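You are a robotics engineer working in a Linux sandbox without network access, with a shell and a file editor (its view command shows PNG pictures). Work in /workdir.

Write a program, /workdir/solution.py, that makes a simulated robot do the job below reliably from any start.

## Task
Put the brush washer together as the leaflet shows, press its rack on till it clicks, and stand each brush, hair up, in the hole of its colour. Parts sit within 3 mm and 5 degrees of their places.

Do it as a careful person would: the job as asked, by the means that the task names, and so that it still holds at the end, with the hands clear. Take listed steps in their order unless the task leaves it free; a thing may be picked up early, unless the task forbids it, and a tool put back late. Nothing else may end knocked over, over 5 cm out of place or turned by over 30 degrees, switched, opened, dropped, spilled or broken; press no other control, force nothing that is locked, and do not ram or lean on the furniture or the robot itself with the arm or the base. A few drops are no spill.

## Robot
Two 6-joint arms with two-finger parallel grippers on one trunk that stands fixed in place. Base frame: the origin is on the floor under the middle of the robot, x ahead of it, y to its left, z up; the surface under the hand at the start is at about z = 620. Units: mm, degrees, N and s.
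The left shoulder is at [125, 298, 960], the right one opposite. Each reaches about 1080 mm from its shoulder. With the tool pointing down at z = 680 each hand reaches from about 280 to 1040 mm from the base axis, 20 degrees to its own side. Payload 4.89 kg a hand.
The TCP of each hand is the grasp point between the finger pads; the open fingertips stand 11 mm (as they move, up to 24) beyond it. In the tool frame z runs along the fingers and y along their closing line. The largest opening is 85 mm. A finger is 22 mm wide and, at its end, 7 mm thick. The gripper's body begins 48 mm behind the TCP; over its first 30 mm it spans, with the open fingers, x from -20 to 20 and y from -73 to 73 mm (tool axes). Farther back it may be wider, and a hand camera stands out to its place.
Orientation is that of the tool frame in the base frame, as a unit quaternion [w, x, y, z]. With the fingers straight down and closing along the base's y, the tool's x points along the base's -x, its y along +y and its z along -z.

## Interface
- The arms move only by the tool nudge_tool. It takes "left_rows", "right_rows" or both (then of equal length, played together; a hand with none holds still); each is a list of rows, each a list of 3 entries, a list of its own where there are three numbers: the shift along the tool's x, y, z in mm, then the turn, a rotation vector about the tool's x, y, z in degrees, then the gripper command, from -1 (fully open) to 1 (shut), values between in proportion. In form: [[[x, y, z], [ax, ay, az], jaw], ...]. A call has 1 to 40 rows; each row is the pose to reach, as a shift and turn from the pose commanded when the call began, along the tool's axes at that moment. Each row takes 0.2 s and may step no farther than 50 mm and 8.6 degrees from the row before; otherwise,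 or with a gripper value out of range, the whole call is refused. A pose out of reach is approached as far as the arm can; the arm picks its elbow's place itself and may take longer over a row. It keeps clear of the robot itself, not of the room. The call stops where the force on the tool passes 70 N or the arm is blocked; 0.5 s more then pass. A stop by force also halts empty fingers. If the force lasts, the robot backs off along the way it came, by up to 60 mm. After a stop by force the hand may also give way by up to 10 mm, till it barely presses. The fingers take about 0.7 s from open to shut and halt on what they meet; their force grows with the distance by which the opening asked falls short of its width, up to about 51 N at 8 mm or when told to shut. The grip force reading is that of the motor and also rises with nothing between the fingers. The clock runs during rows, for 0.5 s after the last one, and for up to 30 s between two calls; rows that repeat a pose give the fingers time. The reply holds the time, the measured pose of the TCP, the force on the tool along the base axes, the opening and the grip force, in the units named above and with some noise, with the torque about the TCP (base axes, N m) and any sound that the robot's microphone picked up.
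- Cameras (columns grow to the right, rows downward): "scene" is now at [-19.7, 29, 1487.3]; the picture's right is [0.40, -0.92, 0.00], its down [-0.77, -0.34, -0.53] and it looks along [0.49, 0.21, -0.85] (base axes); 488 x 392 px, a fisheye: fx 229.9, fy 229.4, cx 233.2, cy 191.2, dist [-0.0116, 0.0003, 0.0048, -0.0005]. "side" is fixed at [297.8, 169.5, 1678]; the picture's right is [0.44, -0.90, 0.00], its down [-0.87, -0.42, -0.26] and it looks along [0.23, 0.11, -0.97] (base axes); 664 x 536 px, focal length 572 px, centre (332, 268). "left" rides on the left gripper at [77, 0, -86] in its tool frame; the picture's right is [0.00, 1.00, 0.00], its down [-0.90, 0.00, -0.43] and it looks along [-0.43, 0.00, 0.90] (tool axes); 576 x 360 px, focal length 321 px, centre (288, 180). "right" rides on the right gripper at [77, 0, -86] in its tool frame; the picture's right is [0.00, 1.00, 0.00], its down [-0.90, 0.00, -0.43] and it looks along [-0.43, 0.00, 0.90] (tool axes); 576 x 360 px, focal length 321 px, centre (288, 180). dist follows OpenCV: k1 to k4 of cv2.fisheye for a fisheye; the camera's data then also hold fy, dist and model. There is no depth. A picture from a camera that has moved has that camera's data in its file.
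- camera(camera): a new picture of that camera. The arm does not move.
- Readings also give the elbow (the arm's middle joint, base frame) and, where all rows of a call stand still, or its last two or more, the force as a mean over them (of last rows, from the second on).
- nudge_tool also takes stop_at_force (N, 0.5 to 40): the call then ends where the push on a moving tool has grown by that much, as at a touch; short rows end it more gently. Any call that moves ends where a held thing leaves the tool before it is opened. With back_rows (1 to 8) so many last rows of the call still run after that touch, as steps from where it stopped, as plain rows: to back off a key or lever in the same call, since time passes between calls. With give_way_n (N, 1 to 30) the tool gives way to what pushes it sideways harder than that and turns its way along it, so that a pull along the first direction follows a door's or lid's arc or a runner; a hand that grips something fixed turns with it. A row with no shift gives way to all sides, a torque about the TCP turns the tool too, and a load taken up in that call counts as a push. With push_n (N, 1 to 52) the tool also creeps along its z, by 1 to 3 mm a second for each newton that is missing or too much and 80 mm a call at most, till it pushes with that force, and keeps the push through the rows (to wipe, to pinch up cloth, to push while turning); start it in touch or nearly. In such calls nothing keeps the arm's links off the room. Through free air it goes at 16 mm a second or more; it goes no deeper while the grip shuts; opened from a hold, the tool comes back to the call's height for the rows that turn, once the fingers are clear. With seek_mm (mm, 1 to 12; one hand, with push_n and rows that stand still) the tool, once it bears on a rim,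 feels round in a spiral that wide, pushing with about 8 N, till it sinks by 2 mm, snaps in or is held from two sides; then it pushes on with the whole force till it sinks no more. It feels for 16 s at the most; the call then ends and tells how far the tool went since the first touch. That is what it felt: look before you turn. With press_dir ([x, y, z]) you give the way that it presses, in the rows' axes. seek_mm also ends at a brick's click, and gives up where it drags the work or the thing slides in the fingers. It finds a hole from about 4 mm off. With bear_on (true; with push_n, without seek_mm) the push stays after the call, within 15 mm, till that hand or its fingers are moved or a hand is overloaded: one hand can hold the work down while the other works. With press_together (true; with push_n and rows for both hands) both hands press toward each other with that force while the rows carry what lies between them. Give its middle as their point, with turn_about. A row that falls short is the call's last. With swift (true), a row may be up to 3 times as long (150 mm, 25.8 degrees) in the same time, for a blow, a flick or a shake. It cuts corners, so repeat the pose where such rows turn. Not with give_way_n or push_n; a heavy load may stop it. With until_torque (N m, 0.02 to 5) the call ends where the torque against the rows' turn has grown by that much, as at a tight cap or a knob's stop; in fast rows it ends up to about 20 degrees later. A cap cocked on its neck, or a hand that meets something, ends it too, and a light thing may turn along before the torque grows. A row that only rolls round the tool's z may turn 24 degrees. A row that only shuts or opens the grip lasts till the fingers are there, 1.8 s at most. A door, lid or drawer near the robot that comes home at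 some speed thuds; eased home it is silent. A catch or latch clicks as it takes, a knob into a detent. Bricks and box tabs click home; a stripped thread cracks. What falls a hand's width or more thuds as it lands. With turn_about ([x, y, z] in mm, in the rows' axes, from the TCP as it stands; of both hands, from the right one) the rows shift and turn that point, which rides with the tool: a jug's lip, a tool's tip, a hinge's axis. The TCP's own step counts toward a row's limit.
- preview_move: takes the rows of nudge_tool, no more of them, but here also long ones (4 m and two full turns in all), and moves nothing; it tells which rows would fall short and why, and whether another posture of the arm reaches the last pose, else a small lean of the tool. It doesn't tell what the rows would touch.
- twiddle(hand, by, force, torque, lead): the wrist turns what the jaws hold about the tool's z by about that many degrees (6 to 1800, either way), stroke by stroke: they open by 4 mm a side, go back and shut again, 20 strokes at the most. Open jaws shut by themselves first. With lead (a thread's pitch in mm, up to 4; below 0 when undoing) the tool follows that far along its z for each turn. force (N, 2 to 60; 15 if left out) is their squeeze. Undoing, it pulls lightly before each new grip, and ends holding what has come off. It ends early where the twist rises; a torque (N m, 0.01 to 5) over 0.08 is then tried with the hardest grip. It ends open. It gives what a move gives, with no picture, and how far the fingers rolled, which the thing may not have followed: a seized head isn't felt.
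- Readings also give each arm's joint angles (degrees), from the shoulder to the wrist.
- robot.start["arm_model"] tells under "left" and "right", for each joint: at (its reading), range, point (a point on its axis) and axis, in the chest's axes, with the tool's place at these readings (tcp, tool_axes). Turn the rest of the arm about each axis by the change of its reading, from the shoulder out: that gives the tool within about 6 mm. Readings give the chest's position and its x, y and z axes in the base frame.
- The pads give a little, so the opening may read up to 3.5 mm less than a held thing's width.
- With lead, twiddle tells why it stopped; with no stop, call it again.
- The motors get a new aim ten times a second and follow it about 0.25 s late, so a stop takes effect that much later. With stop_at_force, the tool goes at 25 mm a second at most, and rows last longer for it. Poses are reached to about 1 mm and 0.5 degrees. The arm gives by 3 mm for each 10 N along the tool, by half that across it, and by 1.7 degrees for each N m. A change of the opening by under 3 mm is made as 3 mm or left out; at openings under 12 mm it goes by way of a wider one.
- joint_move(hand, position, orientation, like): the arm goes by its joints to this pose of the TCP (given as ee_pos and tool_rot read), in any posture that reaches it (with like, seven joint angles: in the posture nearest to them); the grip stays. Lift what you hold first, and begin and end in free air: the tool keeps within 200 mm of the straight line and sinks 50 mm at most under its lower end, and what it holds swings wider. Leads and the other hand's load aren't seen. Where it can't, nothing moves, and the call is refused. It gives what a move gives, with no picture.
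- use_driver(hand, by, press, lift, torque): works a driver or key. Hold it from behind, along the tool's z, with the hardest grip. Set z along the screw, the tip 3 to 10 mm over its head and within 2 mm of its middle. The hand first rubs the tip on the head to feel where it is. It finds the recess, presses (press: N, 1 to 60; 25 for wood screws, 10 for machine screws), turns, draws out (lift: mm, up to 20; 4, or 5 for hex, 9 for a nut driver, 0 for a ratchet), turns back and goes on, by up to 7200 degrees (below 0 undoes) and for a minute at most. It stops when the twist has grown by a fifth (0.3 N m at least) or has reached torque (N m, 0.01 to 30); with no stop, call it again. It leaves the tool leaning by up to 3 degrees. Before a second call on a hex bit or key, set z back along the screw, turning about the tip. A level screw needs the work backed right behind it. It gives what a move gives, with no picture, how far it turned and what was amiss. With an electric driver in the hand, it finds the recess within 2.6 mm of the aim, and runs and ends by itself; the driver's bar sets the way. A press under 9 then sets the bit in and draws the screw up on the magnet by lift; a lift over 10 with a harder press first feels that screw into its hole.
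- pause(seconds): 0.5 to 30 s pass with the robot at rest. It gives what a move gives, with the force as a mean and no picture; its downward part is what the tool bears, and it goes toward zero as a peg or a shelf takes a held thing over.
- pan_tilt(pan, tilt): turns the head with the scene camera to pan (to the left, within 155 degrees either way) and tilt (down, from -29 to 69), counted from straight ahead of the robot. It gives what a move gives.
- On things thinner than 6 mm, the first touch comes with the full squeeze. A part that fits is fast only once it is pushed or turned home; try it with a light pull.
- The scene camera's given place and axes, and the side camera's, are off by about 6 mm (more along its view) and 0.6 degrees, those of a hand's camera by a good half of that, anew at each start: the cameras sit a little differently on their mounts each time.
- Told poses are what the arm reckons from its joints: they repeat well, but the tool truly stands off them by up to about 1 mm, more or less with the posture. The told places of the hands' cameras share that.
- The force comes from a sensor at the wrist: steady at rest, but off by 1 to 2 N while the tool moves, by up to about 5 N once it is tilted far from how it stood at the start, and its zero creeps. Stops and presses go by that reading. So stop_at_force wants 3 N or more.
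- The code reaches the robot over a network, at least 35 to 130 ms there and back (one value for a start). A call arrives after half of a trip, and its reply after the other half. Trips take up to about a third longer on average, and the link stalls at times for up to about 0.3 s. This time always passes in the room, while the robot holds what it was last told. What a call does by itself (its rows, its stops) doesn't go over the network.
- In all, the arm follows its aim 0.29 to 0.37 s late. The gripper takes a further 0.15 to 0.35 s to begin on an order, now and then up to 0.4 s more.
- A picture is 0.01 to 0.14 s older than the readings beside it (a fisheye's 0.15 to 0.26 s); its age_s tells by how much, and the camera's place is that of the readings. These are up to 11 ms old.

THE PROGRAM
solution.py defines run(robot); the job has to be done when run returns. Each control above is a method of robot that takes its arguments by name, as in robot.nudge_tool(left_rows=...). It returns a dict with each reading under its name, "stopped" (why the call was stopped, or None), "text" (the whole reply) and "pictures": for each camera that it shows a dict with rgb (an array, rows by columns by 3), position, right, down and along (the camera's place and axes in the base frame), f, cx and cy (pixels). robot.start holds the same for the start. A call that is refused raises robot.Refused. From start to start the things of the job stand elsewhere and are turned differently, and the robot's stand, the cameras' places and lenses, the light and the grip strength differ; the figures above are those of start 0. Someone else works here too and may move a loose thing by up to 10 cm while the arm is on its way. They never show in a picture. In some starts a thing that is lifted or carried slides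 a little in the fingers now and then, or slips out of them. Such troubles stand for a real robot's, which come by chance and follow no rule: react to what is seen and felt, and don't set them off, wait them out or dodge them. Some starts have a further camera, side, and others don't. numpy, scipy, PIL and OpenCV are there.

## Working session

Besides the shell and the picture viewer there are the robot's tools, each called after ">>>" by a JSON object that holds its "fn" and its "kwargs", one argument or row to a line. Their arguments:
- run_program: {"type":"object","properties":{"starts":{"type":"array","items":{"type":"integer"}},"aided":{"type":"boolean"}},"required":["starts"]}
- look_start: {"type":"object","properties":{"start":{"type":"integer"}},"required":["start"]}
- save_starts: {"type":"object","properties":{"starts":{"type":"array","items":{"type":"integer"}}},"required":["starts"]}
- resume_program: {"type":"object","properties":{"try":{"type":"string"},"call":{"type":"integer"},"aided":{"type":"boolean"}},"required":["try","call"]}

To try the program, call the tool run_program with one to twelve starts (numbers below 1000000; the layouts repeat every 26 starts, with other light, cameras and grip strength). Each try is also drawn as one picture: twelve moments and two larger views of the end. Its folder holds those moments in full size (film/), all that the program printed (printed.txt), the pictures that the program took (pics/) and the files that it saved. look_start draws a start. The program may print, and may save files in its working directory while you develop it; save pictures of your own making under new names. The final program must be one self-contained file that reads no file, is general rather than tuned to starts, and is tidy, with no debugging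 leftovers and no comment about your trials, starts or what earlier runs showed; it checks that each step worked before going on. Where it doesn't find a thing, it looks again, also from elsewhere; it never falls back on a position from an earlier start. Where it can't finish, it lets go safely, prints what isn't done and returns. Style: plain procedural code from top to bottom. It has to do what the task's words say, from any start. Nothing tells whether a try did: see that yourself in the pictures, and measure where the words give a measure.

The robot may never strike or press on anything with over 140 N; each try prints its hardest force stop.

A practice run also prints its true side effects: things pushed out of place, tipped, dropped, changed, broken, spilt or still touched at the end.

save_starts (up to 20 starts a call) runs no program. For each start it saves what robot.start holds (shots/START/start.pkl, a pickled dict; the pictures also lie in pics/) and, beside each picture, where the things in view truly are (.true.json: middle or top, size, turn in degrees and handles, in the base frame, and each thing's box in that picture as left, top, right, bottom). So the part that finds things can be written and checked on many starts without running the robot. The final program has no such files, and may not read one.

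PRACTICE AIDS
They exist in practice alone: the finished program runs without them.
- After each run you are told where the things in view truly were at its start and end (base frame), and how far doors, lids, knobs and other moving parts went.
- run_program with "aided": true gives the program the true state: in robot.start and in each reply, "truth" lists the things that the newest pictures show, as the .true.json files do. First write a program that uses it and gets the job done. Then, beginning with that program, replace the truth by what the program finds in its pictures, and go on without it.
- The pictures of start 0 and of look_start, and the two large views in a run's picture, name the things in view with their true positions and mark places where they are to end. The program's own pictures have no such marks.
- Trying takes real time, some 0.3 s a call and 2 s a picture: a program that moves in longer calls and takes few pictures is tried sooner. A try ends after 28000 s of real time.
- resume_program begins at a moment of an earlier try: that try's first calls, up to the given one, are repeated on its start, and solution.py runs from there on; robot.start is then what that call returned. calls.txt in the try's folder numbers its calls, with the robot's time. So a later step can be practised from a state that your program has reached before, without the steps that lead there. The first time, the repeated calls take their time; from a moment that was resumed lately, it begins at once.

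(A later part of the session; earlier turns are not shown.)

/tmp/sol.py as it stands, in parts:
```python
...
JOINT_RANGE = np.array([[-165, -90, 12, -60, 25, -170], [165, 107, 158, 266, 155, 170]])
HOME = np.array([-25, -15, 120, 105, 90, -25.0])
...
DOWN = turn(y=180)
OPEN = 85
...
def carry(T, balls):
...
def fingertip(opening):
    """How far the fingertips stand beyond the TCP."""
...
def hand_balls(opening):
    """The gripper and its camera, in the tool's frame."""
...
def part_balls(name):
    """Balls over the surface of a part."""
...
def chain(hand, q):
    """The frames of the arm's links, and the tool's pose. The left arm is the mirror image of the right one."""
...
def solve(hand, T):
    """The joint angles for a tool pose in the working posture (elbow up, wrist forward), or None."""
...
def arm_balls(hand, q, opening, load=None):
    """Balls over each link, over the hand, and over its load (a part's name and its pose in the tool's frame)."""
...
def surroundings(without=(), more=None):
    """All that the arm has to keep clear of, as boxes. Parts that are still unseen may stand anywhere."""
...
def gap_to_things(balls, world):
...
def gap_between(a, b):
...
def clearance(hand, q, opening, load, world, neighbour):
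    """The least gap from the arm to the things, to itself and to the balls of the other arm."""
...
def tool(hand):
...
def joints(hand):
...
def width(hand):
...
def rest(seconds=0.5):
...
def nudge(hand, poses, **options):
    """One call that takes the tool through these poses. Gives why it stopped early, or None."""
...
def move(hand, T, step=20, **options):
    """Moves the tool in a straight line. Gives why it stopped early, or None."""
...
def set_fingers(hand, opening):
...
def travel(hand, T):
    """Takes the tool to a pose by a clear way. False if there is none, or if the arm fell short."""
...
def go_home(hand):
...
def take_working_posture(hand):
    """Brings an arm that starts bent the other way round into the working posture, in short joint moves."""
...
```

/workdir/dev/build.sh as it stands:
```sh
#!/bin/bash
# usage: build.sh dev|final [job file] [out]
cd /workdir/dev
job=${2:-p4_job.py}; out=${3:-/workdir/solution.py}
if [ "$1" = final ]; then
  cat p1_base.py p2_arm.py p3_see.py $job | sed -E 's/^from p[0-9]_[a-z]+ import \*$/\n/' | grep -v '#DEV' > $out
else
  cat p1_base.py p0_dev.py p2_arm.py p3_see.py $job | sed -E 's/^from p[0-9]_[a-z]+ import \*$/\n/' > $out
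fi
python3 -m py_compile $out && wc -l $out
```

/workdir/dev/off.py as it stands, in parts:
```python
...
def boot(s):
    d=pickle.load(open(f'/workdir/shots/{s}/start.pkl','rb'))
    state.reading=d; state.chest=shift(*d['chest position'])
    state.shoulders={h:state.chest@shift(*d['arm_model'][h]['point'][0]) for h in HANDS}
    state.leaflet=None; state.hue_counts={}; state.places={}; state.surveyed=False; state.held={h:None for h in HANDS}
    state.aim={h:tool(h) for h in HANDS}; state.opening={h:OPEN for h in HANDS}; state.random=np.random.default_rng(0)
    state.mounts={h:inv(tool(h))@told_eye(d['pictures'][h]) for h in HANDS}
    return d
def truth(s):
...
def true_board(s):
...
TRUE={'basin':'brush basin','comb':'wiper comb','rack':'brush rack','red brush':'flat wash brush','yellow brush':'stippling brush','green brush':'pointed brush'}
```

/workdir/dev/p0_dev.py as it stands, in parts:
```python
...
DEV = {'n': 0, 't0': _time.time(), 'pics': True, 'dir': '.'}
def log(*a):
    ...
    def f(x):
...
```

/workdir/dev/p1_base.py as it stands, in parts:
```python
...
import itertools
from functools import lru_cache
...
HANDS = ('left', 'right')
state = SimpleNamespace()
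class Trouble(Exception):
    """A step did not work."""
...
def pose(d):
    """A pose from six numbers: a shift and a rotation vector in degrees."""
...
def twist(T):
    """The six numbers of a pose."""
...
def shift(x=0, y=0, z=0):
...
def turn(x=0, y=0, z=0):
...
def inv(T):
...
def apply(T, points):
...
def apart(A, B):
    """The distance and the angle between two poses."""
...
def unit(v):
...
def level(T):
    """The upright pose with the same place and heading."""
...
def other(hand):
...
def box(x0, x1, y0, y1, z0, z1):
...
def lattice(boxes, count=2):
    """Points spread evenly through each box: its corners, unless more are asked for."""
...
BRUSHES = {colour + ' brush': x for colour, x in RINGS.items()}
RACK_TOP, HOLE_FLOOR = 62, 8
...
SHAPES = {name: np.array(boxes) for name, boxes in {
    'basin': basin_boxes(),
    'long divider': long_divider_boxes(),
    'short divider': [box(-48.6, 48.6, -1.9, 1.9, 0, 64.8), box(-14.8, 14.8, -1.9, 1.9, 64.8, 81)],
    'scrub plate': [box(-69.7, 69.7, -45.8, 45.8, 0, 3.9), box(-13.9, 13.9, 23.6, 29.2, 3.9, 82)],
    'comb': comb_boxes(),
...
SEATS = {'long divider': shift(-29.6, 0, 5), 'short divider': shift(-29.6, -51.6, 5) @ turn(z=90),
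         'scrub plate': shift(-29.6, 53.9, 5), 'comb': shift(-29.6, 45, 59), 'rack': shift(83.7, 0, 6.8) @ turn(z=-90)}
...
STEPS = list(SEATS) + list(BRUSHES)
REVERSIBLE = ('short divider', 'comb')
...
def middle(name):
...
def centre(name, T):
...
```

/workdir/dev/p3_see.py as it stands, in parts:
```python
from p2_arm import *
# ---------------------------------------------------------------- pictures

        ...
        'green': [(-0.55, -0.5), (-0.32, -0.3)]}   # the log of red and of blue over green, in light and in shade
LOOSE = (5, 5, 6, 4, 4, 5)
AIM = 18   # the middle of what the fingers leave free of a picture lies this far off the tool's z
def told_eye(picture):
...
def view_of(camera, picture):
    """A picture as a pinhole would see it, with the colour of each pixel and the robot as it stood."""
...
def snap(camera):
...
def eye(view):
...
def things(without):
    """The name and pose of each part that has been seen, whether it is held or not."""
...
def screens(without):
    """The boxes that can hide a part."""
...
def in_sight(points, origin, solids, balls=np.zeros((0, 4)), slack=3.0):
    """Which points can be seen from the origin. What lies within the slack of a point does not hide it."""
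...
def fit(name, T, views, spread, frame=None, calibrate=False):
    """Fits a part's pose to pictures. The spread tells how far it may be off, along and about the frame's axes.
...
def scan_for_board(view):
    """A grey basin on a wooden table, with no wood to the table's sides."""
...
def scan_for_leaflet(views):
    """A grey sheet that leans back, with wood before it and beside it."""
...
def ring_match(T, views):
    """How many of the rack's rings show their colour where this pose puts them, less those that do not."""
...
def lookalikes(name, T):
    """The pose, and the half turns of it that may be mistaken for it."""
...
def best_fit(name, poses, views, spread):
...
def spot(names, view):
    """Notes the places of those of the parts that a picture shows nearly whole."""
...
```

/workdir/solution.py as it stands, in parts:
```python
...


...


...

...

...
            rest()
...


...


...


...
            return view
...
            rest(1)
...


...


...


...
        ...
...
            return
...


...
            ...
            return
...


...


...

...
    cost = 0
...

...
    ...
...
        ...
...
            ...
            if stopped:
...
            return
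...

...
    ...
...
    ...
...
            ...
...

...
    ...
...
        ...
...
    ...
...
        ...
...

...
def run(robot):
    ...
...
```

```bash
cd /workdir
cat > dev/p4_job.py <<'E'
from p3_see import *
# ---------------------------------------------------------------- looking

def cheapest(options, extra):
    """Yields options in the order of their whole cost. The extra cost is only worked out where it can matter."""
    waiting = []
    for n, (cost, option) in enumerate(sorted(options, key=lambda entry: entry[0]) + [(np.inf, None)]):
        while waiting and waiting[0][0] <= cost:
            yield heapq.heappop(waiting)[::2]
        total = np.inf if option is None else cost + extra(option)
        if total < np.inf:
            heapq.heappush(waiting, (total, n, option))


def parked(hand):
    return np.concatenate(arm_balls(hand, HOME, OPEN))


def strain(q):
    """A cost that grows as a joint nears the end of its range."""
    return np.inf if q is None else 3 / (np.minimum(q - JOINT_RANGE[0], JOINT_RANGE[1] - q).min() + 2)


def look(hands, points, distance, elevation, earlier=(), name=None):
    """Takes a picture of some points with one of the hands, from another side than the earlier pictures."""
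    target, world, solids = points.mean(0), surroundings(), screens(name)
    neighbours = {hand: parked(other(hand)) for hand in hands}
    before = [unit((target - eye(view)[:3, 3]) * [1, 1, 0]) for view in earlier]
    options = []
    for hand, heading, steeper, farther in itertools.product(hands, range(0, 360, 15), (0, 14, -14, -26, 28), (0, 60, 140)):
        T = shift(*target) @ turn(z=heading) @ turn(y=elevation + steeper - 90) @ DOWN @ shift(z=-distance - farther)
        T = T @ turn(y=AIM) @ shift(*-state.mounts[hand][:3, 3])
        q = solve(hand, T)
        if q is not None:
            alike = sum(max(side @ turn(z=heading)[:3, 0] + 0.3, 0) ** 2 for side in before)
            cost = np.abs(q - joints(hand)).mean() / 40 + abs(steeper) / 20 + farther / 80 + 3 * alike + strain(q)
            options.append((cost + (np.abs(joints(other(hand)) - HOME).max() > 5), (hand, T, q)))

    def hindrance(option):
        hand, T, q = option
        if clearance(hand, q, width(hand), state.held[hand], world, neighbours[hand]) < 22:
            return np.inf
        arms = np.concatenate([neighbours[hand], *arm_balls(hand, q, OPEN)[:3]])
        return 6 * (1 - in_sight(points, (T @ state.mounts[hand])[:3, 3], solids, arms).mean())

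    for _, (hand, T, _) in itertools.islice(cheapest(options, hindrance), 6):
        go_home(other(hand))
        if travel(hand, T):
            rest()
            return snap(hand)
    raise Trouble('there was no place to look from')


def look_at(hands, name, earlier=(), distance=240, elevation=60):
    points = part_balls(name)[:, :3]
    points = apply(state.places[name], points[::len(points) // 25 + 1])
    return look(hands, points - points.mean(0) + centre(name, state.places[name]), distance, elevation, earlier, name)


def set_basin(T):
    """Notes where the basin stands. What has been fitted to it goes along."""
    change = T @ inv(state.places['basin'])
    for name in ['basin'] + state.done:
        state.places[name] = change @ state.places[name]


def refit_basin(view):
    result = fit('basin', state.places['basin'], [view], (3, 3, 1, 0.2, 0.2, 1))
    if result.share < 0.6:
        raise Trouble('the basin was not where it had been')
    set_basin(result.pose)


def find_board():
    """Finds the table with the head's camera, turning the head until it shows."""
    view = view_of('scene', state.robot.start['pictures']['scene'])
    for pan in (0, 40, -40, 80, -80, None):
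        state.board, quality = scan_for_board(view)
        log('board', twist(state.board), float(quality)) #DEV
        if quality > 0.45:
            return view
        if pan is not None:
            state.reading = state.robot.pan_tilt(pan=pan, tilt=55)
            rest(1)
            view = snap('scene')
    raise Trouble('the table with the basin was not found')


def find_basin():
    """Looks for the basin where it was last seen. What has been fitted to it goes along."""
    last, views = state.places['basin'], []
    for _ in range(4):
        views.append(look_at(HANDS, 'basin', views, distance=400, elevation=72))
        fitted = {name: state.places.pop(name) for name in ['basin'] + state.done}
        spot(['basin'], views[-1])
        found = state.places.get('basin')
        state.places.update(fitted)
        if found is not None:
            return set_basin(shift(z=last[2, 3] - found[2, 3]) @ level(found))
    raise Trouble('the basin was not found')


def calibrate(hand):
    """Works out how a hand's camera sits on its mount, from pictures of the basin taken from several sides."""
    views, told = [], state.mounts[hand]
    for _ in range(6):
        views.append(look_at([hand], 'basin', views, distance=280, elevation=68))
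        if len(views) >= 3:
            rough = fit('basin', state.places['basin'], views, (5, 5, 2, 0.2, 0.2, 1.5), calibrate=True)
            result = fit('basin', rough.pose, views, (1, 1, 1, 0.1, 0.1, 0.5), calibrate=True)
            if result.share > 0.7:
                set_basin(result.pose)
                return views
            state.mounts[hand] = told
    raise Trouble(f'the pictures of the {hand} camera did not agree')


def survey(names):
    """Looks over the table, patch by patch and from changing sides, until these parts have been seen."""
    patches = [(0, 300), (0, -300), (150, -330), (150, 330), (-90, 300), (-90, -300), (0, 0), (170, 0)]
    views = {patch: [] for patch in patches}
    for x, y in patches * 2:
        missing = [name for name in STEPS if name not in things(None)]
        if not set(missing) & set(names):
            return
        points = apply(state.board, lattice(np.array([box(x - 90, x + 90, y - 130, y + 130, 90, 90)]), 3)[0])
        views[x, y].append(look(HANDS, points, 400, 72, views[x, y]))
        spot(missing, views[x, y][-1])


def inspect(name):
    """Looks closely at a loose part from two sides or more, to know its pose and which way round it lies."""
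    views, hands = [], HANDS
    for _ in range(5):
        if name not in state.places:
            survey([name])
            views, hands = [], HANDS
        if name not in state.places:
            break
        views.append(look_at(hands, name, views))
        hands = [views[-1].camera]
        result = best_fit(name, lookalikes(name, state.places[name]), views[-3:], LOOSE)
        if result.share < 0.65:
            del state.places[name]
            spot([name], views[-1])
            views = []
            continue
        state.places[name] = result.pose
        if len(views) > 1 and (name != 'rack' or ring_match(result.pose, views) > 1.5):
            return
    raise Trouble(f'the {name} could not be made out')


# ---------------------------------------------------------------- choosing grips

PINCHES = {   # the point between the pads, the axis along which they close, the width there, and a cost
    'long divider': [((x, 0, z), 'y', 4, cost) for x in (-35, 35) for z, cost in ((62, 0), (45, 1))]
                    + [((x, 0, 32.4), 'z', 65, abs(x) / 100) for x in (-61, 0, 61)],
    'short divider': [((x, 0, z), 'y', 4, cost) for x, z, cost in ((0, 62, 0), (-28, 48, 1), (28, 48, 1))]
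                     + [((x, 0, 32.4), 'z', 65, 0) for x in (-35, 35)],
    'scrub plate': [((0, 26.4, 66), 'y', 6, 0), ((0, 26.4, 45), 'x', 28, 1)]
                   + [((x, y, 3), 'z', 6, 1) for x in (-50, 50) for y in (-30, 30)],
    'comb': [((x, 0, 19), 'y', 8, abs(x) / 60) for x in (-55, -35, -18, 0, 18, 35, 55)]
            + [((x, 0, 15), 'z', 30, abs(x) / 100) for x in (-64, -18, 0, 18, 64)],
    'rack': [((x, 0, 48), 'y', 34, abs(x) / 20) for x in (-45, -25, -10, 0, 10, 25, 45)]
            + [((x, 0, 31), 'z', 62, abs(x) / 100) for x in (-58, -30, 0, 30, 58)],
    **{name: [((0, 0, z), 'y', 10.5, abs(z - 110) / 30) for z in (80, 95, 110, 125)] for name in BRUSHES}}
ENTRY = {'long divider': 65, 'short divider': 65, 'scrub plate': 65, 'comb': 11, 'rack': 7,
         **{name: RACK_TOP - HOLE_FLOOR for name in BRUSHES}}   # how high over its seat a part begins to go in
STANDOFF, HOVER = 45, 40


@lru_cache(None)
def grips(name):
    """The ways to hold a part: the tool's pose in the part's frame, the width, the opening on approach, a cost."""
    axes, found = {'x': turn(z=90), 'y': np.eye(4), 'z': turn(x=90)}, []
    for (point, axis, span, cost), angle, flip, depth, room in itertools.product(
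            PINCHES[name], np.arange(0, 360, 7.5), (0, 180), (11, 7, 3.5, 1), (18, 9)):
        G = shift(*point) @ axes[axis] @ DOWN @ turn(y=angle) @ turn(z=flip) @ shift(z=depth - fingertip(span))
        overhang = apply(inv(G), lattice(SHAPES[name]))[..., 0].max()
        cost += (11 - depth) / 5 + (room < 18) / 2 + max(overhang - 65, 0) / 50
        found.append(SimpleNamespace(pose=G, width=span, opening=min(span + room, OPEN), cost=cost))
    return found


def slant(T):
    """How far a tool pose is from pointing straight down."""
    return np.degrees(np.arccos(np.clip(-T[2, 2], -1, 1)))


def tightness(hand, checks, neighbour):
    """A cost for little room around the arm. Each check is a tool pose, an opening, a load and the surroundings."""
    cost = 0
    for T, opening, load, world in checks:
        q = solve(hand, T)
        gap = clearance(hand, q, opening, load, world, neighbour)
        if gap < 0.3:
            return np.inf
        cost = max(cost, 3 / gap + strain(q))
    return cost


def seats(name):
    """The poses in which a part may end, each with a cost."""
    if name in BRUSHES:
        hole = state.places['rack'] @ shift(BRUSHES[name], 0, HOLE_FLOOR)
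        return [(hole @ turn(z=90 + roll), 0 if roll % 180 == 0 else 4) for roll in range(0, 360, 30)]
    return [(state.places['basin'] @ SEATS[name] @ turn(z=roll), 0) for roll in (0, 180)[:1 + (name in REVERSIBLE)]]


def seat_planner(name):
    """Gives a function that tells, for a hand and a grip, the cost of its best seat and that seat's number."""
    options, bare = seats(name), surroundings(without=[name])
    fitted = [surroundings(more={name: seat}) for seat, _ in options]
    neighbours = {hand: parked(other(hand)) for hand in HANDS}

    def best_seat(hand, G, span):
        costs = []
        for (seat, cost), world in zip(options, fitted):
            T = seat @ G
            checks = [(T, span + 9, None, world), (T @ shift(z=-STANDOFF), span + 9, None, world),
                      (shift(z=ENTRY[name] + HOVER) @ T, span, (name, inv(G)), bare)]
            leaning = slant(T) / (45 if name in BRUSHES else 20)
            costs.append(np.inf if slant(T) > 65 else cost + leaning ** 2 + tightness(hand, checks, neighbours[hand]))
        return min(costs), int(np.argmin(costs))

    return best_seat


def pick_options(name, onward):
    """Yields the cost, the hand and the grip of the ways to pick up a part, with what follows counted in."""
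    T, full, bare = state.places[name], surroundings(), surroundings(without=[name])
    neighbours = {hand: parked(other(hand)) for hand in HANDS}
    options = [(grip.cost + (slant(T @ grip.pose) / 40) ** 2 + np.abs(joints(other(hand)) - HOME).max().clip(0, 20) / 60,
                (hand, grip)) for grip in grips(name) for hand in HANDS
               if slant(T @ grip.pose) < 62 and abs((T @ grip.pose)[2, 1]) < 0.7]

    def extra(option):
        hand, grip = option
        P = T @ grip.pose
        checks = [(P, grip.opening, None, full), (P, grip.width, None, bare), (shift(z=STANDOFF) @ P, grip.width, None, bare)]
        checks += [(P @ shift(z=-back), grip.opening, None, full) for back in (STANDOFF / 2, STANDOFF)]
        cost = onward(hand, grip) if solve(hand, P) is not None else np.inf
        return cost if cost == np.inf else cost + tightness(hand, checks, neighbours[hand])

    return cheapest(options, extra)


def plan_handover(giver, name, G, span):
    """A pose in the air for a held part and a grip there for the other hand, or None."""
    taker, bare, best_seat = other(giver), surroundings(without=[name]), seat_planner(name)
    part = np.array([inv(shift(*b.mean(0))) for b in SHAPES[name]])[:, :3].reshape(-1, 4).T, np.ptp(SHAPES[name], axis=1) / 2
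    giving = np.concatenate([carry(G @ shift(z=-back), hand_balls(min(round(span) + 12, OPEN))) for back in (0, STANDOFF)])

    def extra(grip):
        taking = np.concatenate([carry(grip.pose @ shift(z=-back), hand_balls(round(grip.opening))) for back in (0, STANDOFF)])
        if gap_to_things(taking, part) < 2 or gap_between(giving, taking) < 7:
            return np.inf
        return min(best_seat(taker, grip.pose, grip.width)[0], 30)

    options = [(grip.cost, grip) for grip in grips(name) if grip.opening > grip.width + 12 and grip.cost < 4
               and -0.6 < grip.pose[:3, 2] @ G[:3, 2] < 0.9]
    spots = [(height / 60 + 2 * (np.hypot(x, y) < 220) + abs(y) / 400, apply(state.board, (x, y, height)))
             for x in (-80, 0, 80) for y in range(-360, 361, 120) for height in (110, 160, 230, 320)]
    for cost, grip in itertools.islice(cheapest(options, extra), 25):
        upright = np.eye(4)
        upright[:3, :3] = Rotation.align_vectors([[0, 0, -1]], [unit(G[:3, 2] + grip.pose[:3, 2])])[0].as_matrix()

        def crowding(T):
            held, taking = T @ G, T @ grip.pose
            q = solve(giver, held)
            if q is None or solve(taker, taking) is None:
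                return np.inf
            arm = np.concatenate(arm_balls(giver, q, span)[:5])
            checks = [(held, span, (name, inv(G)), bare), (held @ shift(z=-STANDOFF), OPEN, None, bare)]
            return 8 * (tightness(giver, checks, parked(taker))
                        + tightness(taker, [(taking @ shift(z=-back), OPEN, None, bare) for back in (0, STANDOFF)], arm))

        poses = [(price, shift(*place) @ turn(z=yaw) @ upright @ shift(*-middle(name)))
                 for price, place in spots for yaw in range(0, 360, 30)]
        price, T = next(cheapest(poses, crowding), (np.inf, None))
        if price < 14:
            return SimpleNamespace(pose=T, grip=grip, cost=cost + price / 4)
    return None


# ---------------------------------------------------------------- taking and handing over

def holder_of(name):
    return next((hand for hand, load in state.held.items() if load and load[0] == name), None)


def take(hand, name, grip):
    """Comes up to a part, looks once more, and grips it."""
    set_fingers(hand, grip.opening)
    if not travel(hand, things(None)[name] @ grip.pose @ shift(z=-STANDOFF)):
        return False
    rest()
    result = fit(name, things(None)[name], [snap(hand)], (2, 2, 2, 1, 1, 1))
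    if result.share < 0.55 and result.weight > 4:
        raise Trouble(f'the {name} was no longer where it had been')
    goal = result.pose @ grip.pose
    stopped = (move(hand, goal @ shift(z=-STANDOFF)) or move(hand, goal @ shift(z=-4), 5, stop_at_force=6)
               or move(hand, goal, 1, stop_at_force=5))
    if stopped:
        move(hand, tool(hand) @ shift(z=-1.5))
    if apart(tool(hand), goal)[0] < 5:
        set_fingers(hand, 0)
    if abs(width(hand) - grip.width + 1) > 3 or state.opening[hand]:
        set_fingers(hand, grip.opening)
        move(hand, goal @ shift(z=-STANDOFF))
        raise Trouble(f'the {name} was not gripped')
    G = inv(result.pose) @ tool(hand)
    error = twist(inv(grip.pose) @ G) * [1, 0, 1, 0, 1, 0]
    state.held[hand], state.spans[hand] = (name, inv(grip.pose @ pose(error))), grip.width
    state.places.pop(name, None)
    return True


def let_go(hand, room=9):
    """Opens the fingers a little and draws them back."""
    name, H = state.held[hand]
    if not holder_of_other(hand, name):
        state.places[name] = tool(hand) @ H
    state.held[hand] = None
    set_fingers(hand, min(state.spans[hand] + room, OPEN))
    move(hand, state.aim[hand] @ shift(z=-STANDOFF), 8)


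def holder_of_other(hand, name):
    return state.held[other(hand)] and state.held[other(hand)][0] == name


def fetch(name):
    """Picks a part up, if possible so that the same hand can put it in its place."""
    inspect(name)
    best_seat = seat_planner(name)
    direct = pick_options(name, lambda hand, grip: best_seat(hand, grip.pose, grip.width)[0])
    direct = itertools.takewhile(lambda entry: entry[0] < 25, itertools.islice(direct, 4))
    indirect = (entry for entry in itertools.islice(pick_options(name, lambda hand, grip: 0), 0, 60)
                if plan_handover(entry[1][0], name, entry[1][1].pose, entry[1][1].width))
    for cost, (hand, grip) in itertools.chain(direct, indirect):
        log('pick', name, hand, float(cost), twist(grip.pose), grip.opening) #DEV
        go_home(other(hand))
        if take(hand, name, grip):
            stopped = move(hand, shift(z=STANDOFF) @ state.aim[hand], 5, stop_at_force=30)
            if stopped:
                raise Trouble(f'the {name} could not be lifted: {stopped}')
            return
    raise Trouble(f'there was no way to pick up the {name}')


def check_hold(hand, view, spread=3):
    """Sees how the part lies between the fingers; it can slide and turn along the pads."""
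    name, H = state.held[hand]
    result = fit(name, view.holder @ H, [view], (spread, 0.5, spread, 0.4, spread, 0.4), frame=view.holder)
    if result.share < 0.55:
        result = fit(name, view.holder @ H, [view], (10, 0.5, 10, 0.4, 12, 0.4), frame=view.holder)
    if result.share < 0.55:
        raise Trouble(f'the {name} could not be made out in the hand')
    state.held[hand] = name, inv(view.holder) @ result.pose
    log('hold', name, twist(inv(H) @ state.held[hand][1])) #DEV


def hand_over(giver):
    name, H = state.held[giver]
    plan, taker = plan_handover(giver, name, inv(H), state.spans[giver]), other(giver)
    if plan is None:
        raise Trouble(f'there was no way to pass the {name} to the other hand')
    log('handover', name, giver, float(plan.cost), twist(inv(state.board) @ plan.pose), twist(plan.grip.pose)) #DEV
    go_home(taker)
    if travel(giver, plan.pose @ inv(H)):
        rest()
        check_hold(giver, snap(giver))
        if take(taker, name, plan.grip):
            let_go(giver, room=12)
            return go_home(giver)
    raise Trouble(f'the arms could not meet to pass the {name}')


# ---------------------------------------------------------------- putting parts in

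def put_in(hand, name, number):
    def seat():
        return seats(name)[number][0]

    def over(height, x=0, y=0, yaw=0):
        return seat() @ shift(x, y, height) @ turn(z=yaw) @ inv(state.held[hand][1])

    def offset():
        return twist(inv(seat()) @ tool(hand) @ state.held[hand][1])

    entry = ENTRY[name]
    go_home(other(hand))
    if name in BRUSHES:
        view = look_at([hand], 'basin', distance=300, elevation=65)
        refit_basin(view)
        check_hold(hand, view)
    if not travel(hand, over(entry + HOVER)):
        raise Trouble(f'the {name} could not be brought over its place')
    for height in (entry + 7, entry + 3):
        rest()
        view = snap(hand)
        check_hold(hand, view)
        if name not in BRUSHES:
            refit_basin(view)
        log('offset', offset()) #DEV
        if move(hand, over(height), 5, stop_at_force=6):
            raise Trouble(f'the {name} touched something over its place')
    log('offset', offset()) #DEV
    stopped = move(hand, over(entry - 4), 0.7, stop_at_force=4)
    log('entry', offset()) #DEV
    if stopped:
        down = (-seat()[:3, 2] @ tool(hand)[:3, :3]).tolist()
        nudge(hand, [state.aim[hand]] * 2, push_n=8, seek_mm=3, press_dir=down)
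        log('sought', offset()) #DEV
    if offset()[2] > 4:
        move(hand, shift(z=3 - offset()[2]) @ state.aim[hand], 4, stop_at_force=10)
    log('down', offset()) #DEV
    move(hand, shift(z=-4 - offset()[2]) @ state.aim[hand], 0.7, stop_at_force=6)
    log('seated', offset()) #DEV
    if name == 'rack':
        down = (-seat()[:3, 2] @ tool(hand)[:3, :3]).tolist()
        for push in (15, 30, 45):
            nudge(hand, [state.aim[hand]] * 10, push_n=push, press_dir=down)
            log('pressed', offset()) #DEV
            if 'click' in state.reading['text']:
                break
    if offset()[2] > 3:
        raise Trouble(f'the {name} did not go in')
    move(hand, tool(hand))
    let_go(hand)
    state.places[name] = seat()
    state.done.append(name)
    rest()
    fit(name, seat(), [snap(hand)], (2, 2, 2, 1, 1, 1)) #DEV


def fit_part(name):
    if not holder_of(name):
        fetch(name)
    for _ in range(3):
        hand = holder_of(name)
        cost, number = seat_planner(name)(hand, inv(state.held[hand][1]), state.spans[hand])
        if cost < 25:
            return put_in(hand, name, number)
        hand_over(hand)
    raise Trouble(f'no grip was found to put the {name} in its place')


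# ---------------------------------------------------------------- the job

def begin(robot):
    start = robot.start
    state.robot, state.reading, state.random = robot, start, np.random.default_rng(0)
    state.chest = shift(*start['chest position'])
    state.shoulders = {hand: state.chest @ shift(*start['arm_model'][hand]['point'][0]) for hand in HANDS}
    state.mounts = {hand: inv(tool(hand)) @ told_eye(start['pictures'][hand]) for hand in HANDS}
    state.aim = {hand: tool(hand) for hand in HANDS}
    state.opening, state.held, state.spans = dict.fromkeys(HANDS, OPEN), dict.fromkeys(HANDS), {}
    state.places, state.done, state.hue_counts, state.leaflet, state.surveyed = {}, [], {}, None, False


def get_bearings():
    scene = find_board()
    for hand in HANDS:
        take_working_posture(hand)
    state.places['basin'] = state.board
    find_basin()
    views = [view for hand in HANDS for view in calibrate(hand)]
    state.board = level(state.places['basin'])
    points = apply(state.board, [[210, y, 30] for y in (-200, 0, 200)])
    state.leaflet = scan_for_leaflet([scene, look(HANDS, points, 480, 55), *views])[0]
    log('leaflet', twist(inv(state.board) @ state.leaflet)) #DEV
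    survey(STEPS)
    state.surveyed = True


def run(robot):
    robot = counted(robot) #DEV
    begin(robot)
    try:
        get_bearings()
        for name in STEPS:
            log('=====', name) #DEV
            fit_part(name)
        for hand in HANDS:
            go_home(hand)
    except Trouble as trouble:
        print('Not done:', trouble)
E
sed -i 's/^import itertools/import heapq\nimport itertools/' dev/p1_base.py
sed -i 's/^LOOSE = (5, 5, 6, 4, 4, 5)/LOOSE = (5, 5, 6, 4, 4, 5)\nAIM = 18   # the middle of what the fingers leave free of a picture lies this far off the tool'"'"'s z/' dev/p3_see.py
cat >> dev/p0_dev.py <<'E'
class counted:
    def __init__(self, robot): self.r = robot
    def __getattr__(self, k):
        v = getattr(self.r, k)
        if k in ('start', 'Refused'): return v
        def call(**kw):
            DEV['calls'] = DEV.get('calls', 0) + 1
            out = v(**kw)
            if k == 'camera' and DEV['pics']:
                import pickle
                pic = out['pictures'][kw['camera']]
                keep = {a: b for a, b in vars(state).items() if a != 'robot'}
                keep['reading'] = {a: b for a, b in state.reading.items() if a != 'pictures'}
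                pickle.dump((kw['camera'], pic, keep), open('c%03d.pkl' % DEV['calls'], 'wb'))
                log('snap', kw['camera'], 'cpu', _time.process_time())
            return out
        return call
E
dev/build.sh dev && cat > dev/t_plan.py <<'E'
from off import *
def true_places(s):
    t=truth(s); P={'basin':true_board(s)}; B=P['basin']
    P['long divider']=B@shift(82,240,3)@turn(z=-90); P['short divider']=B@shift(-5,240,3)@turn(z=90)
    for n,y in (('yellow',-209),('red',-271),('green',-331)): P[n+' brush']=B@shift(-130,y,20)@turn(y=90)
    for n in ('scrub plate','comb','rack'):
        k=t.get(TRUE.get(n,n))
        if not k: continue
        if n=='rack': R=turn(z=k['yaw'])@turn(x=90)
        elif k['tilt']>45: R=turn(z=k['yaw']+90)@turn(x=100)
        else: R=turn(z=k['yaw']+90)
        P[n]=shift(*k['centre'])@R@shift(*-middle(n))
        if n=='rack': P[n]=shift(z=max(0,k['foot_top_z'][1]-(k['centre'][2]+17)))@P[n]
    return P
def setup(s):
    d=boot(s); state.board=true_board(s); state.done=[]; state.spans={}
    state.leaflet=scan_for_leaflet([view_of(h,d['pictures'][h]) for h in ('left','right','scene')])[0]
    state.places=true_places(s); state.surveyed=True
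    state.reading=dict(d)
    for h in HANDS: state.reading[h+'_joint angles']=np.insert(HOME,2,0)
if __name__=='__main__':
  for s in map(int,sys.argv[1:]):
    setup(s); o=[]
    for name in STEPS:
        t0=time.time()
        if name in state.places:
            bs=seat_planner(name)
            r=next(pick_options(name,lambda h,g:bs(h,g.pose,g.width)[0]),None)
            if r and r[0]<25:
                h,g=r[1]; c,n=bs(h,g.pose,g.width)
                o.append('%s %s %.1f(%d/%d%s)'%(name[:3],h[0],r[0],slant(state.places[name]@g.pose),slant(seats(name)[n][0]@g.pose),'*' if seats(name)[n][1] else ''))
            else:
                for k,(c,(h,g)) in enumerate(itertools.islice(pick_options(name,lambda h,g:0),60)):
                    p=plan_handover(h,name,g.pose,g.width)
                    if p: o.append('%s H#%d %s %.1f x%d>x%d %.1f @%s'%(name[:3],k,h[0],c,g.pose[0,3],p.grip.pose[0,3],p.cost,apply(inv(state.board),centre(name,p.pose)).round().astype(int))); break
                else: o.append(name+' NONE')
            if time.time()-t0>2: o[-1]+=' %.0fs'%(time.time()-t0)
        state.places[name]=seats(name)[0][0]
    print(s,' | '.join(o),flush=True)
E
timeout 550 python3 dev/t_plan.py 0 1 16 25
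```

```text
1427 /workdir/solution.py
0 lon l 1.1(0/0) | sho l 1.1(0/0) | scr l 2.1(0/0) | com l 1.5(0/0) | rac H#0 r 0.6 x0>x45 6.0 @[-80 240 110] | red r 4.3(44/45) 4s | yel r 4.2(37/52) 4s | gre r 4.2(37/52) 3s
1 lon l 1.1(0/0) | sho l 1.1(0/0) | scr l 2.0(0/0) | com r 1.4(0/0) | rac H#0 r 0.6 x0>x45 6.0 @[-80 240 110] | red r 4.2(44/45) | yel r 4.2(37/52) | gre r 4.2(37/52)
16 lon l 1.7(7/7) | sho l 2.1(7/7) | scr l 2.5(7/7) | com l 2.5(0/0) | rac H#0 l 0.8 x0>x-37 31.4 @[  80 -240  110] | red l 4.4(44/45) 3s | yel l 4.4(44/45) 3s | gre l 4.1(37/52) 3s
25 lon l 1.1(0/0) | sho l 1.1(0/0) | scr l 2.1(0/0) | com H#0 r 4.7 x18>x-18 2.0 @[-80 240 110] 2s | rac H#0 r 0.8 x0>x45 5.9 @[-80 240 110] | red r 4.2(44/45) | yel r 4.2(37/52) 2s | gre r 4.2(37/52)
```

>>> {"fn": "run_program", "kwargs": {
  "starts": [0]
}}

```text
start 0: the program ran to its end; ended at 193 s after 93 calls; force stops 0; side effects: washer short divider is still touched; picture: runs/010_start0/film.png
truly, at the start (base frame, mm): long divider middle [718.0, 440.0, 672.0], turned 180.0 degrees; short divider middle [633.0, 440.0, 672.0], turned -90.0 degrees; scrub plate middle [646.0, 608.0, 670.0], turned -171.0 degrees; wiper comb middle [497.0, 377.0, 644.0], turned 179.0 degrees; flat wash brush middle [605.0, -71.0, 649.0], turned -90.0 degrees; stippling brush middle [605.0, -9.0, 649.0], turned -90.0 degrees; pointed brush middle [605.0, -131.0, 649.0], turned -90.0 degrees; brush rack middle [808.0, -92.0, 646.0], turned 12.0 degrees; brush basin middle [638.0, 200.0, 664.0], turned -90.0 degrees; washer parts board middle [638.0, 200.0, 635.0], turned -90.0 degrees
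truly, at the end (base frame, mm): long divider middle [609.0, 197.0, 674.0], turned -90.0 degrees; short divider middle [608.0, 148.0, 674.0], turned -91.0 degrees; scrub plate middle [646.0, 608.0, 670.0], turned -171.0 degrees; wiper comb middle [497.0, 377.0, 644.0], turned 179.0 degrees; flat wash brush middle [605.0, -71.0, 649.0], turned -90.0 degrees; stippling brush middle [605.0, -9.0, 649.0], turned -90.0 degrees; pointed brush middle [605.0, -131.0, 649.0], turned -90.0 degrees; brush rack middle [808.0, -92.0, 646.0], turned 12.0 degrees; brush basin middle [638.0, 200.0, 664.0], turned -90.0 degrees; washer parts board middle [638.0, 200.0, 635.0], turned -90.0 degrees; top plan chest drawer middle [720.0, 200.0, 532.0], slid to 0.0 (shut 0.0, open 613.0); second plan chest drawer middle [720.0, 200.0, 431.0], slid to 0.0 (shut 0.0, open 613.0); brush washer leaflet middle [925.0, 284.0, 753.0], turned -93.0 degrees; third plan chest drawer middle [720.0, 200.0, 330.0], slid to 0.0 (shut 0.0, open 613.0)
truly, parts that move: top plan chest drawer slides from 0 (shut) to 613 (open) mm: 0 at the start, 0 to 0 on the way, 0 at the end; second plan chest drawer slides from 0 (shut) to 613 (open) mm: 0 at the start, 0 to 0 on the way, 0 at the end; third plan chest drawer slides from 0 (shut) to 613 (open) mm: 0 at the start, 0 to 0 on the way, 0 at the end
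Not done: the short divider did not go in
```

```bash
cd /workdir && cut -c1-230 runs/010_start0/log.txt | sed -n '1,200p' | grep -v "^.*fit.*share 0.[0-4]" | tail -120
```

```text
  29.9 c14   fit 6 basin 3 share 0.96 w 668 x [-0.01 -0.   -0.01  0.   -0.    0.  ] at [637.39 200.12 627.65  -0.    -0.08  -0.13] mount [ 0.03  0.03 -0.02  0.01 -0.01 -0.  ]
  35.0 c15 nudge left 20 {} off 1.10 0.34 [ 0.   0.  -0.2] 85.00 None left joints allow a turn about the tool's z of: [120.0, -220.0]
  36.9 c16 nudge left 6 {} off 0.60 0.34 [0.5 0.2 0.4] 85.00 None left joints allow a turn about the tool's z of: [150.0, -200.0]
  43.5 c17 nudge right 30 {} off 0.50 0.27 [ 0.2 -0.4 -0.2] 85.00 None right joints allow a turn about the tool's z of: [190.0, -150.0]
  44.5 c19 snap right cpu 2.73
  49.6 c20 nudge right 21 {} off 0.50 0.24 [-0.6 -0.5 -0.3] 85.00 None right joints allow a turn about the tool's z of: [90.0, -260.0]
  50.6 c22 snap right cpu 2.86
  55.4 c23 nudge right 20 {} off 0.70 0.28 [0.1 0.  0.2] 85.00 None right joints allow a turn about the tool's z of: [200.0, -150.0]
  59.9 c24 nudge right 19 {} off 0.30 0.43 [0.4 0.3 0.1] 85.00 None right joints allow a turn about the tool's z of: [300.0, -40.0]
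  60.9 c26 snap right cpu 3.02
  60.9 c26   fit 7 basin 3 share 0.95 w 661 x [-0.1  -0.77  0.72 -0.09 -0.01 -0.08] at [637.29 199.29 628.38  -0.09  -0.09  -0.21] mount [-0.33 -1.26  0.58  0.03  0.01  0.01]
  60.9 c26   fit 8 basin 3 share 0.95 w 661 x [-0. -0.  0. -0. -0.  0.] at [637.29 199.29 628.38  -0.1   -0.09  -0.2 ]
  65.9 c27 nudge right 19 {} off 0.50 0.26 [-0.9  0.3 -0.6] 85.00 None right joints allow a turn about the tool's z of: [230.0, -120.0]
  66.9 c29 snap right cpu 3.51
  66.9 c29 leaflet [290.26  86.99  -9.     0.     0.    -3.  ]
  73.0 c30 nudge right 24 {} off 0.90 0.16 [ 0.5  0.  -0.1] 85.00 None right joints allow a turn about the tool's z of: [200.0, -150.0]
  75.2 c31 nudge left 8 {} off 0.50 0.34 [-0.4 -0.3 -0.1] 85.00 None left joints allow a turn about the tool's z of: [150.0, -190.0]
  76.3 c33 snap left cpu 4.15
  76.3 c33 spot [('lon', 0.82), ('lon', 0.82), ('lon', 0.58), ('lon', 0.57), ('sho', 0.91), ('sho', 0.91), ('sho', 0.62), ('sho', 0.62), ('scr', 0.97), ('scr', 0.93), ('scr', 0.87), ('com', 0.85), ('com', 0.85), ('com', 0.66), ('c
  76.3 c33   fit 9 scrub plate 1 share 0.96 w 45 x [ 1.09 -1.12  1.15  0.28  0.23  0.48] at [645.4  607.71 627.53   0.4   -0.02 -81.52]
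  76.3 c33   fit 10 scrub plate 1 share 0.91 w 41 x [-0.4   1.52  0.81 -0.92  0.57  0.31] at [645.43 607.84 627.19  -1.16  -0.36  98.31]
  76.3 c33   fit 11 short divider 1 share 0.98 w 18 x [ 0.47  1.44  3.49 -0.73 -0.15 -0.31] at [633.21 440.26 629.87  -0.45  -0.69  89.69]
  76.3 c33   fit 12 short divider 1 share 0.98 w 18 x [-0.46 -1.44  3.46  0.72  0.15 -0.31] at [633.22 440.25 629.84   0.69  -0.45 -90.31]
  76.3 c33   fit 13 comb 1 share 0.96 w 40 x [ 0.5   0.07  1.28  1.21  0.22 -0.94] at [495.06 376.82 627.66   0.78   1.12  89.06]
  76.3 c33   fit 14 comb 1 share 0.96 w 41 x [-0.52 -0.06  1.32 -1.19 -0.18 -0.93] at [495.07 376.85 627.71  -1.07   0.8  -90.92]
  76.3 c33   fit 15 long divider 1 share 0.96 w 34 x [ 0.51 -2.61  1.93  3.13  0.05  1.85] at [723.26 439.18 628.51   2.46  -2.47 -90.12]
  76.3 c33   fit 16 long divider 1 share 0.88 w 30 x [-0.24  2.48  1.95 -3.15  0.31  1.68] at [723.38 438.94 628.25  -2.75  -2.18  89.65]
  83.1 c34 nudge left 22 {} off 0.80 0.44 [ 0.1 -0.2  0.5] 85.00 None left joints allow a turn about the tool's z of: [140.0, -200.0]
  84.1 c36 snap left cpu 5.91
  84.1 c36 spot [('rac', 0.87), ('rac', 0.87), ('rac', 0.81), ('rac', 0.81), ('red', 0.78), ('red', 0.73), ('yel', 0.72), ('yel', 0.7), ('gre', 0.89), ('gre', 0.77)]
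  84.1 c36   fit 17 green brush 1 share 0.90 w 15 x [ 0.27  1.81  0.16  0.16 -0.   -0.18] at [ 506.34 -132.16  641.72   69.49   69.27   69.08]
  84.1 c36   fit 18 rack 1 share 0.82 w 32 x [-0.51  2.69 -1.38  0.81  5.65  0.13] at [802.39 -62.73 642.3   89.77  14.01   5.03]
  84.1 c36   fit 19 rack 1 share 0.70 w 40 x [ 0.46 -2.65 -1.51 -1.24 -5.63  0.15] at [ 815.43 -123.36  641.05    6.63 -117.58 -118.92]
  84.1 c36   fit 21 rack 1 share 0.50 w 47 x [-2.95 -0.93  5.27 -6.42  4.32 -1.89] at [ 806.32  -86.61  631.93    4.71   10.13 -163.55]
  84.1 c36   fit 22 red brush 1 share 1.00 w 16 x [-0.05  3.03 -0.71  0.48 -0.   -0.34] at [506.51 -71.38 641.38  69.79  69.39  68.81]
  84.1 c36   fit 23 yellow brush 1 share 0.94 w 17 x [ 0.35 -1.93  0.48  0.18 -0.   -0.54] at [511.14  -8.15 642.07  69.67  69.02  68.8 ]
  84.1 c36   fit 24 yellow brush 1 share 0.81 w 17 x [-0.05 -2.08  0.12  1.28  0.   -0.79] at [674.18 -10.14 643.58  69.85 -70.8  -69.25]
  84.1 c36 ===== long divider
  90.1 c37 nudge left 21 {} off 0.80 0.30 [-0.6 -0.1  0.7] 85.00 None left joints allow a turn about the tool's z of: [140.0, -200.0]
  91.1 c39 snap left cpu 6.98
  91.1 c39   fit 25 long divider 1 share 0.92 w 73 x [-0.63 -0.12  2.77  0.37 -0.01 -0.01] at [723.4  439.8  631.31   2.74  -2.77 -90.13]
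  91.1 c39   fit 26 long divider 1 share 0.87 w 57 x [ 0.71  0.1   2.72 -0.32 -0.06 -0.01] at [723.38 439.92 631.22  -2.67  -2.75  89.81]
  96.2 c40 nudge left 21 {} off 0.50 0.36 [-0.2  0.5  0.9] 85.00 None left joints allow a turn about the tool's z of: [250.0, -90.0]
  97.2 c42 snap left cpu 7.21
  97.2 c42   fit 27 long divider 2 share 0.90 w 131 x [-0.15 -0.17 -0.08 -0.09 -0.02 -0.05] at [723.17 439.92 631.23   2.65  -2.72 -90.18]
  97.2 c42   fit 28 long divider 2 share 0.76 w 125 x [ 0.2   0.16 -0.09  0.08 -0.02 -0.06] at [723.18 440.01 631.22  -2.7   -2.69  89.75]
  97.2 c42 pick long divider left 1.11 [-35.     0.    75.39   0.   180.     0.  ] 22
 100.1 c43 nudge left 3 {} off 0.60 0.31 [-0.2  0.1  0.6] 22.00 None left joints allow a turn about the tool's z of: [250.0, -90.0]
 104.7 c44 nudge left 20 {} off 0.50 0.31 [-0.1  0.  -0.1] 22.00 None left joints allow a turn about the tool's z of: [140.0, -200.0]
 108.2 c45 nudge left 14 {} off 0.90 0.20 [0.  0.1 0.6] 22.00 None left joints allow a turn about the tool's z of: [60.0, -280.0]
 109.2 c47 snap left cpu 8.04
 109.2 c47   fit 29 long divider 1 share 0.93 w 44 x [-0.27  0.16  0.2  -0.14  0.11  0.14] at [723.23 440.28 631.42   2.63  -2.52 -90.04]
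 110.2 c48 nudge left 1 {} off 0.70 0.30 [0.  0.  0.5] 22.00 None left joints allow a turn about the tool's z of: [60.0, -280.0]
 112.6 c49 nudge left 9 {'stop_at_force': 6} off 0.40 0.30 [ 0.  -0.2  0.3] 22.00 None left joints allow a turn about the tool's z of: [60.0, -280.0]
 114.2 c50 nudge left 5 {'stop_at_force': 5} off 0.80 0.30 [0.  0.3 0.6] 22.00 None left joints allow a turn about the tool's z of: [60.0, -280.0]
 116.0 c51 nudge left 3 {} off 0.50 0.17 [-0.8  0.3  0.6] 4.00 None left joints allow a turn about the tool's z of: [60.0, -280.0]
 118.7 c52 nudge left 10 {'stop_at_force': 30} off 0.40 0.30 [-0.4 -0.4  0.1] 4.00 None left joints allow a turn about the tool's z of: [60.0, -280.0]
 125.5 c53 nudge left 31 {} off 0.40 0.12 [-0.2  0.2 -0.2] 4.00 None left joints allow a turn about the tool's z of: [180.0, -160.0]
 126.6 c55 snap left cpu 8.22
 126.6 c55   fit 30 long divider 1 share 0.97 w 21 x [-0.21  0.24  0.45  0.06 -0.17  0.1 ] at [607.75 200.06 737.91  -0.06  -0.33  -0.33]
 126.6 c55 hold long divider [ 0.43  0.1  -0.34 -0.06 -0.17 -0.1 ]
 126.6 c55   fit 31 basin 1 share 0.98 w 159 x [ 0.15  0.83 -0.91  0.03  0.09  0.14] at [637.39 200.13 627.47  -0.07  -0.    -0.06]
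 126.6 c55 offset [ -0.04  -0.24 105.44   0.01  -0.33  -0.26]
 128.8 c56 nudge left 7 {'stop_at_force': 6} off 0.40 0.42 [0.1 0.  0.6] 4.00 None left joints allow a turn about the tool's z of: [180.0, -160.0]
 129.9 c58 snap left cpu 8.43
 129.9 c58   fit 32 long divider 1 share 0.94 w 21 x [-0.05  0.02  0.05  0.05  0.08  0.01] at [607.89 199.8  705.02  -0.11  -0.25  -0.34]
 129.9 c58 hold long divider [-0.06 -0.05 -0.09 -0.05  0.08 -0.01]
 129.9 c58   fit 33 basin 1 share 0.97 w 150 x [-0.01 -0.07  0.03  0.02  0.08  0.  ] at [637.34 200.07 627.5   -0.05   0.08  -0.06]
 129.9 c58 offset [ 0.05 -0.37 72.47 -0.06 -0.33 -0.28]
 130.9 c59 nudge left 1 {'stop_at_force': 6} off 0.70 0.43 [-0.1  0.3  0.4] 4.00 None left joints allow a turn about the tool's z of: [180.0, -160.0]
 130.9 c59 offset [-0.04 -0.27 68.67 -0.06 -0.33 -0.28]
 133.5 c60 nudge left 10 {'stop_at_force': 4} off 0.50 0.43 [0.  0.3 0.3] 4.00 None left joints allow a turn about the tool's z of: [180.0, -160.0]
 133.5 c60 entry [ 0.66  0.04 61.48 -0.06 -0.33 -0.28]
 137.2 c61 nudge left 15 {'stop_at_force': 10} off 0.60 0.38 [-0.1 -0.4  0.1] 4.00 None left joints allow a turn about the tool's z of: [180.0, -160.0]
 137.2 c61 down [ 0.54 -0.12  3.28 -0.06 -0.33  0.18]
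 139.7 c62 nudge left 11 {'stop_at_force': 6} off 5.20 0.28 [-0.2  0.1  0.2] 4.00 stopped in row 9 (left hand): the force on the tool changed by as much as was asked; the commanded pose now lies on the row's line, as far along as 
 139.7 c62 seated [ 0.69  0.08  0.6  -0.06 -0.21  0.18]
 140.5 c63 nudge left 1 {} off 0.10 0.00 [-0.8  0.6  0.2] 4.00 None left joints allow a turn about the tool's z of: [180.0, -160.0]
 142.1 c64 nudge left 3 {} off 0.10 0.00 [-0.1  0.3  0.3] 12.80 None left joints allow a turn about the tool's z of: [180.0, -160.0]
 143.9 c65 nudge left 6 {} off 0.30 0.11 [-0.4 -0.3  0. ] 12.80 None left joints allow a turn about the tool's z of: [180.0, -160.0]
 145.0 c67 snap left cpu 8.64
 145.0 c67   fit 34 long divider 1 share 0.95 w 37 x [ 0.03 -0.25  0.98  0.1  -0.06  0.16] at [607.81 199.93 633.53   0.05   0.01   0.09]
 145.0 c67 ===== short divider
 147.8 c68 nudge left 10 {} off 0.80 0.37 [-0.4  0.   0.4] 12.80 None left joints allow a turn about the tool's z of: [190.0, -150.0]
 148.9 c70 snap left cpu 8.83
 148.9 c70   fit 35 short divider 1 share 0.94 w 42 x [-0.27 -0.08  1.62  0.31 -0.01  0.11] at [633.08 439.99 631.49  -0.21  -0.45  89.8 ]
 153.9 c71 nudge left 21 {} off 1.40 0.44 [-0.6 -0.3  0.3] 12.80 None left joints allow a turn about the tool's z of: [70.0, -270.0]
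 154.9 c73 snap left cpu 9.00
 154.9 c73   fit 36 short divider 2 share 0.91 w 80 x [ 0.06 -0.09 -0.42  0.29  0.07  0.02] at [632.96 440.   631.07  -0.04  -0.17  89.81]
 154.9 c73 pick short divider left 1.10 [ -0.     0.    75.39   0.   180.     0.  ] 22
 157.3 c74 nudge left 3 {} off 1.20 0.39 [-0.4 -0.4  0.7] 22.00 None left joints allow a turn about the tool's z of: [70.0, -270.0]
 161.9 c75 nudge left 20 {} off 1.30 0.33 [-0.5 -0.3  1.3] 22.00 None left joints allow a turn about the tool's z of: [190.0, -160.0]
 164.8 c76 nudge left 11 {} off 0.40 0.34 [-1.  -0.1  0.7] 22.00 None left joints allow a turn about the tool's z of: [250.0, -100.0]
 165.8 c78 snap left cpu 9.70
 165.8 c78   fit 37 short divider 1 share 0.99 w 27 x [ 0.16  0.31  0.18 -0.04 -0.03 -0.11] at [632.68 440.18 631.26  -0.04  -0.22  89.71]
 166.8 c79 nudge left 1 {} off 0.80 0.30 [-0.7 -0.3  0.5] 22.00 None left joints allow a turn about the tool's z of: [250.0, -100.0]
 169.2 c80 nudge left 9 {'stop_at_force': 6} off 1.00 0.30 [-0.2 -0.3  0.6] 22.00 None left joints allow a turn about the tool's z of: [250.0, -100.0]
 170.6 c81 nudge left 4 {'stop_at_force': 5} off 1.30 0.30 [-0.6 -0.5  0.9] 22.00 None left joints allow a turn about the tool's z of: [250.0, -100.0]
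 172.4 c82 nudge left 3 {} off 1.30 0.30 [-0.5 -0.3  0.9] 4.00 None left joints allow a turn about the tool's z of: [250.0, -100.0]
 174.8 c83 nudge left 9 {'stop_at_force': 30} off 0.80 0.30 [-0.1 -0.1 -0.4] 4.00 None left joints allow a turn about the tool's z of: [250.0, -100.0]
 179.9 c84 nudge left 22 {} off 0.40 0.38 [-0.1  0.6  0.3] 4.00 None left joints allow a turn about the tool's z of: [270.0, -70.0]
 180.9 c86 snap left cpu 9.86
 180.9 c86   fit 38 short divider 1 share 0.77 w 22 x [-0.74  0.37  0.88 -0.07 -0.81 -0.03] at [607.24 150.6  736.4    0.84  -0.61  89.63]
 180.9 c86 hold short divider [ 1.81  0.47 -0.87  0.07 -0.81  0.03]
 180.9 c86   fit 39 basin 1 share 0.89 w 189 x [ 0.03  0.1   0.03  0.1  -0.14 -0.11] at [637.45 200.24 627.53   0.05  -0.06  -0.17]
 180.9 c86 offset [  1.96   0.34 103.94   0.21  -0.88  -0.2 ]
 183.2 c87 nudge left 7 {'stop_at_force': 6} off 0.40 0.45 [0.2 0.4 0.1] 4.00 None left joints allow a turn about the tool's z of: [270.0, -70.0]
 184.2 c89 snap left cpu 10.06
 184.2 c89   fit 40 short divider 1 share 0.72 w 26 x [-1.06  0.19  1.49  0.14  0.78 -0.36] at [607.12 149.03 702.87  -0.39   0.41  90.07]
 184.2 c89 hold short divider [-0.01  0.01 -1.51 -0.14  0.78  0.36]
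 184.2 c89   fit 41 basin 1 share 0.86 w 161 x [ 0.24 -0.14  0.39  0.02 -0.06 -0.05] at [637.73 200.11 627.92   0.07  -0.12  -0.22]
 184.2 c89 offset [ 0.49  0.65 70.08  0.13  0.58  0.3 ]
 185.3 c90 nudge left 1 {'stop_at_force': 6} off 0.40 0.36 [0.1 0.2 0.3] 4.00 None left joints allow a turn about the tool's z of: [270.0, -70.0]
 185.3 c90 offset [ 0.16  0.56 67.69  0.29  0.09 -0.19]
 187.9 c91 nudge left 10 {'stop_at_force': 4} off 0.60 0.50 [0.  0.  0.4] 4.00 None left joints allow a turn about the tool's z of: [270.0, -70.0]
 187.9 c91 entry [ 0.35  0.59 60.6   0.46  0.09 -0.19]
 191.1 c92 nudge left 15 {'stop_at_force': 10} off 17.50 0.27 [-0.7  0.1  0.7] 4.00 stopped in row 13 (left hand): the force on the tool changed by as much as was asked; the commanded pose now lies on the row's line, as far along 
 191.1 c92 down [ 0.53 -0.4  20.9  -0.11 -0.15 -0.19]
 192.6 c93 nudge left 36 {'stop_at_force': 6} off 24.90 0.00 [-0.1  0.1  0.1] 4.00 stopped in row 5 (left hand): the force on the tool changed by as much as was asked; the commanded pose now lies on the row's line, as far along as
 192.6 c93 seated [ 0.33 -0.   20.9  -0.11 -0.15 -0.19]
```

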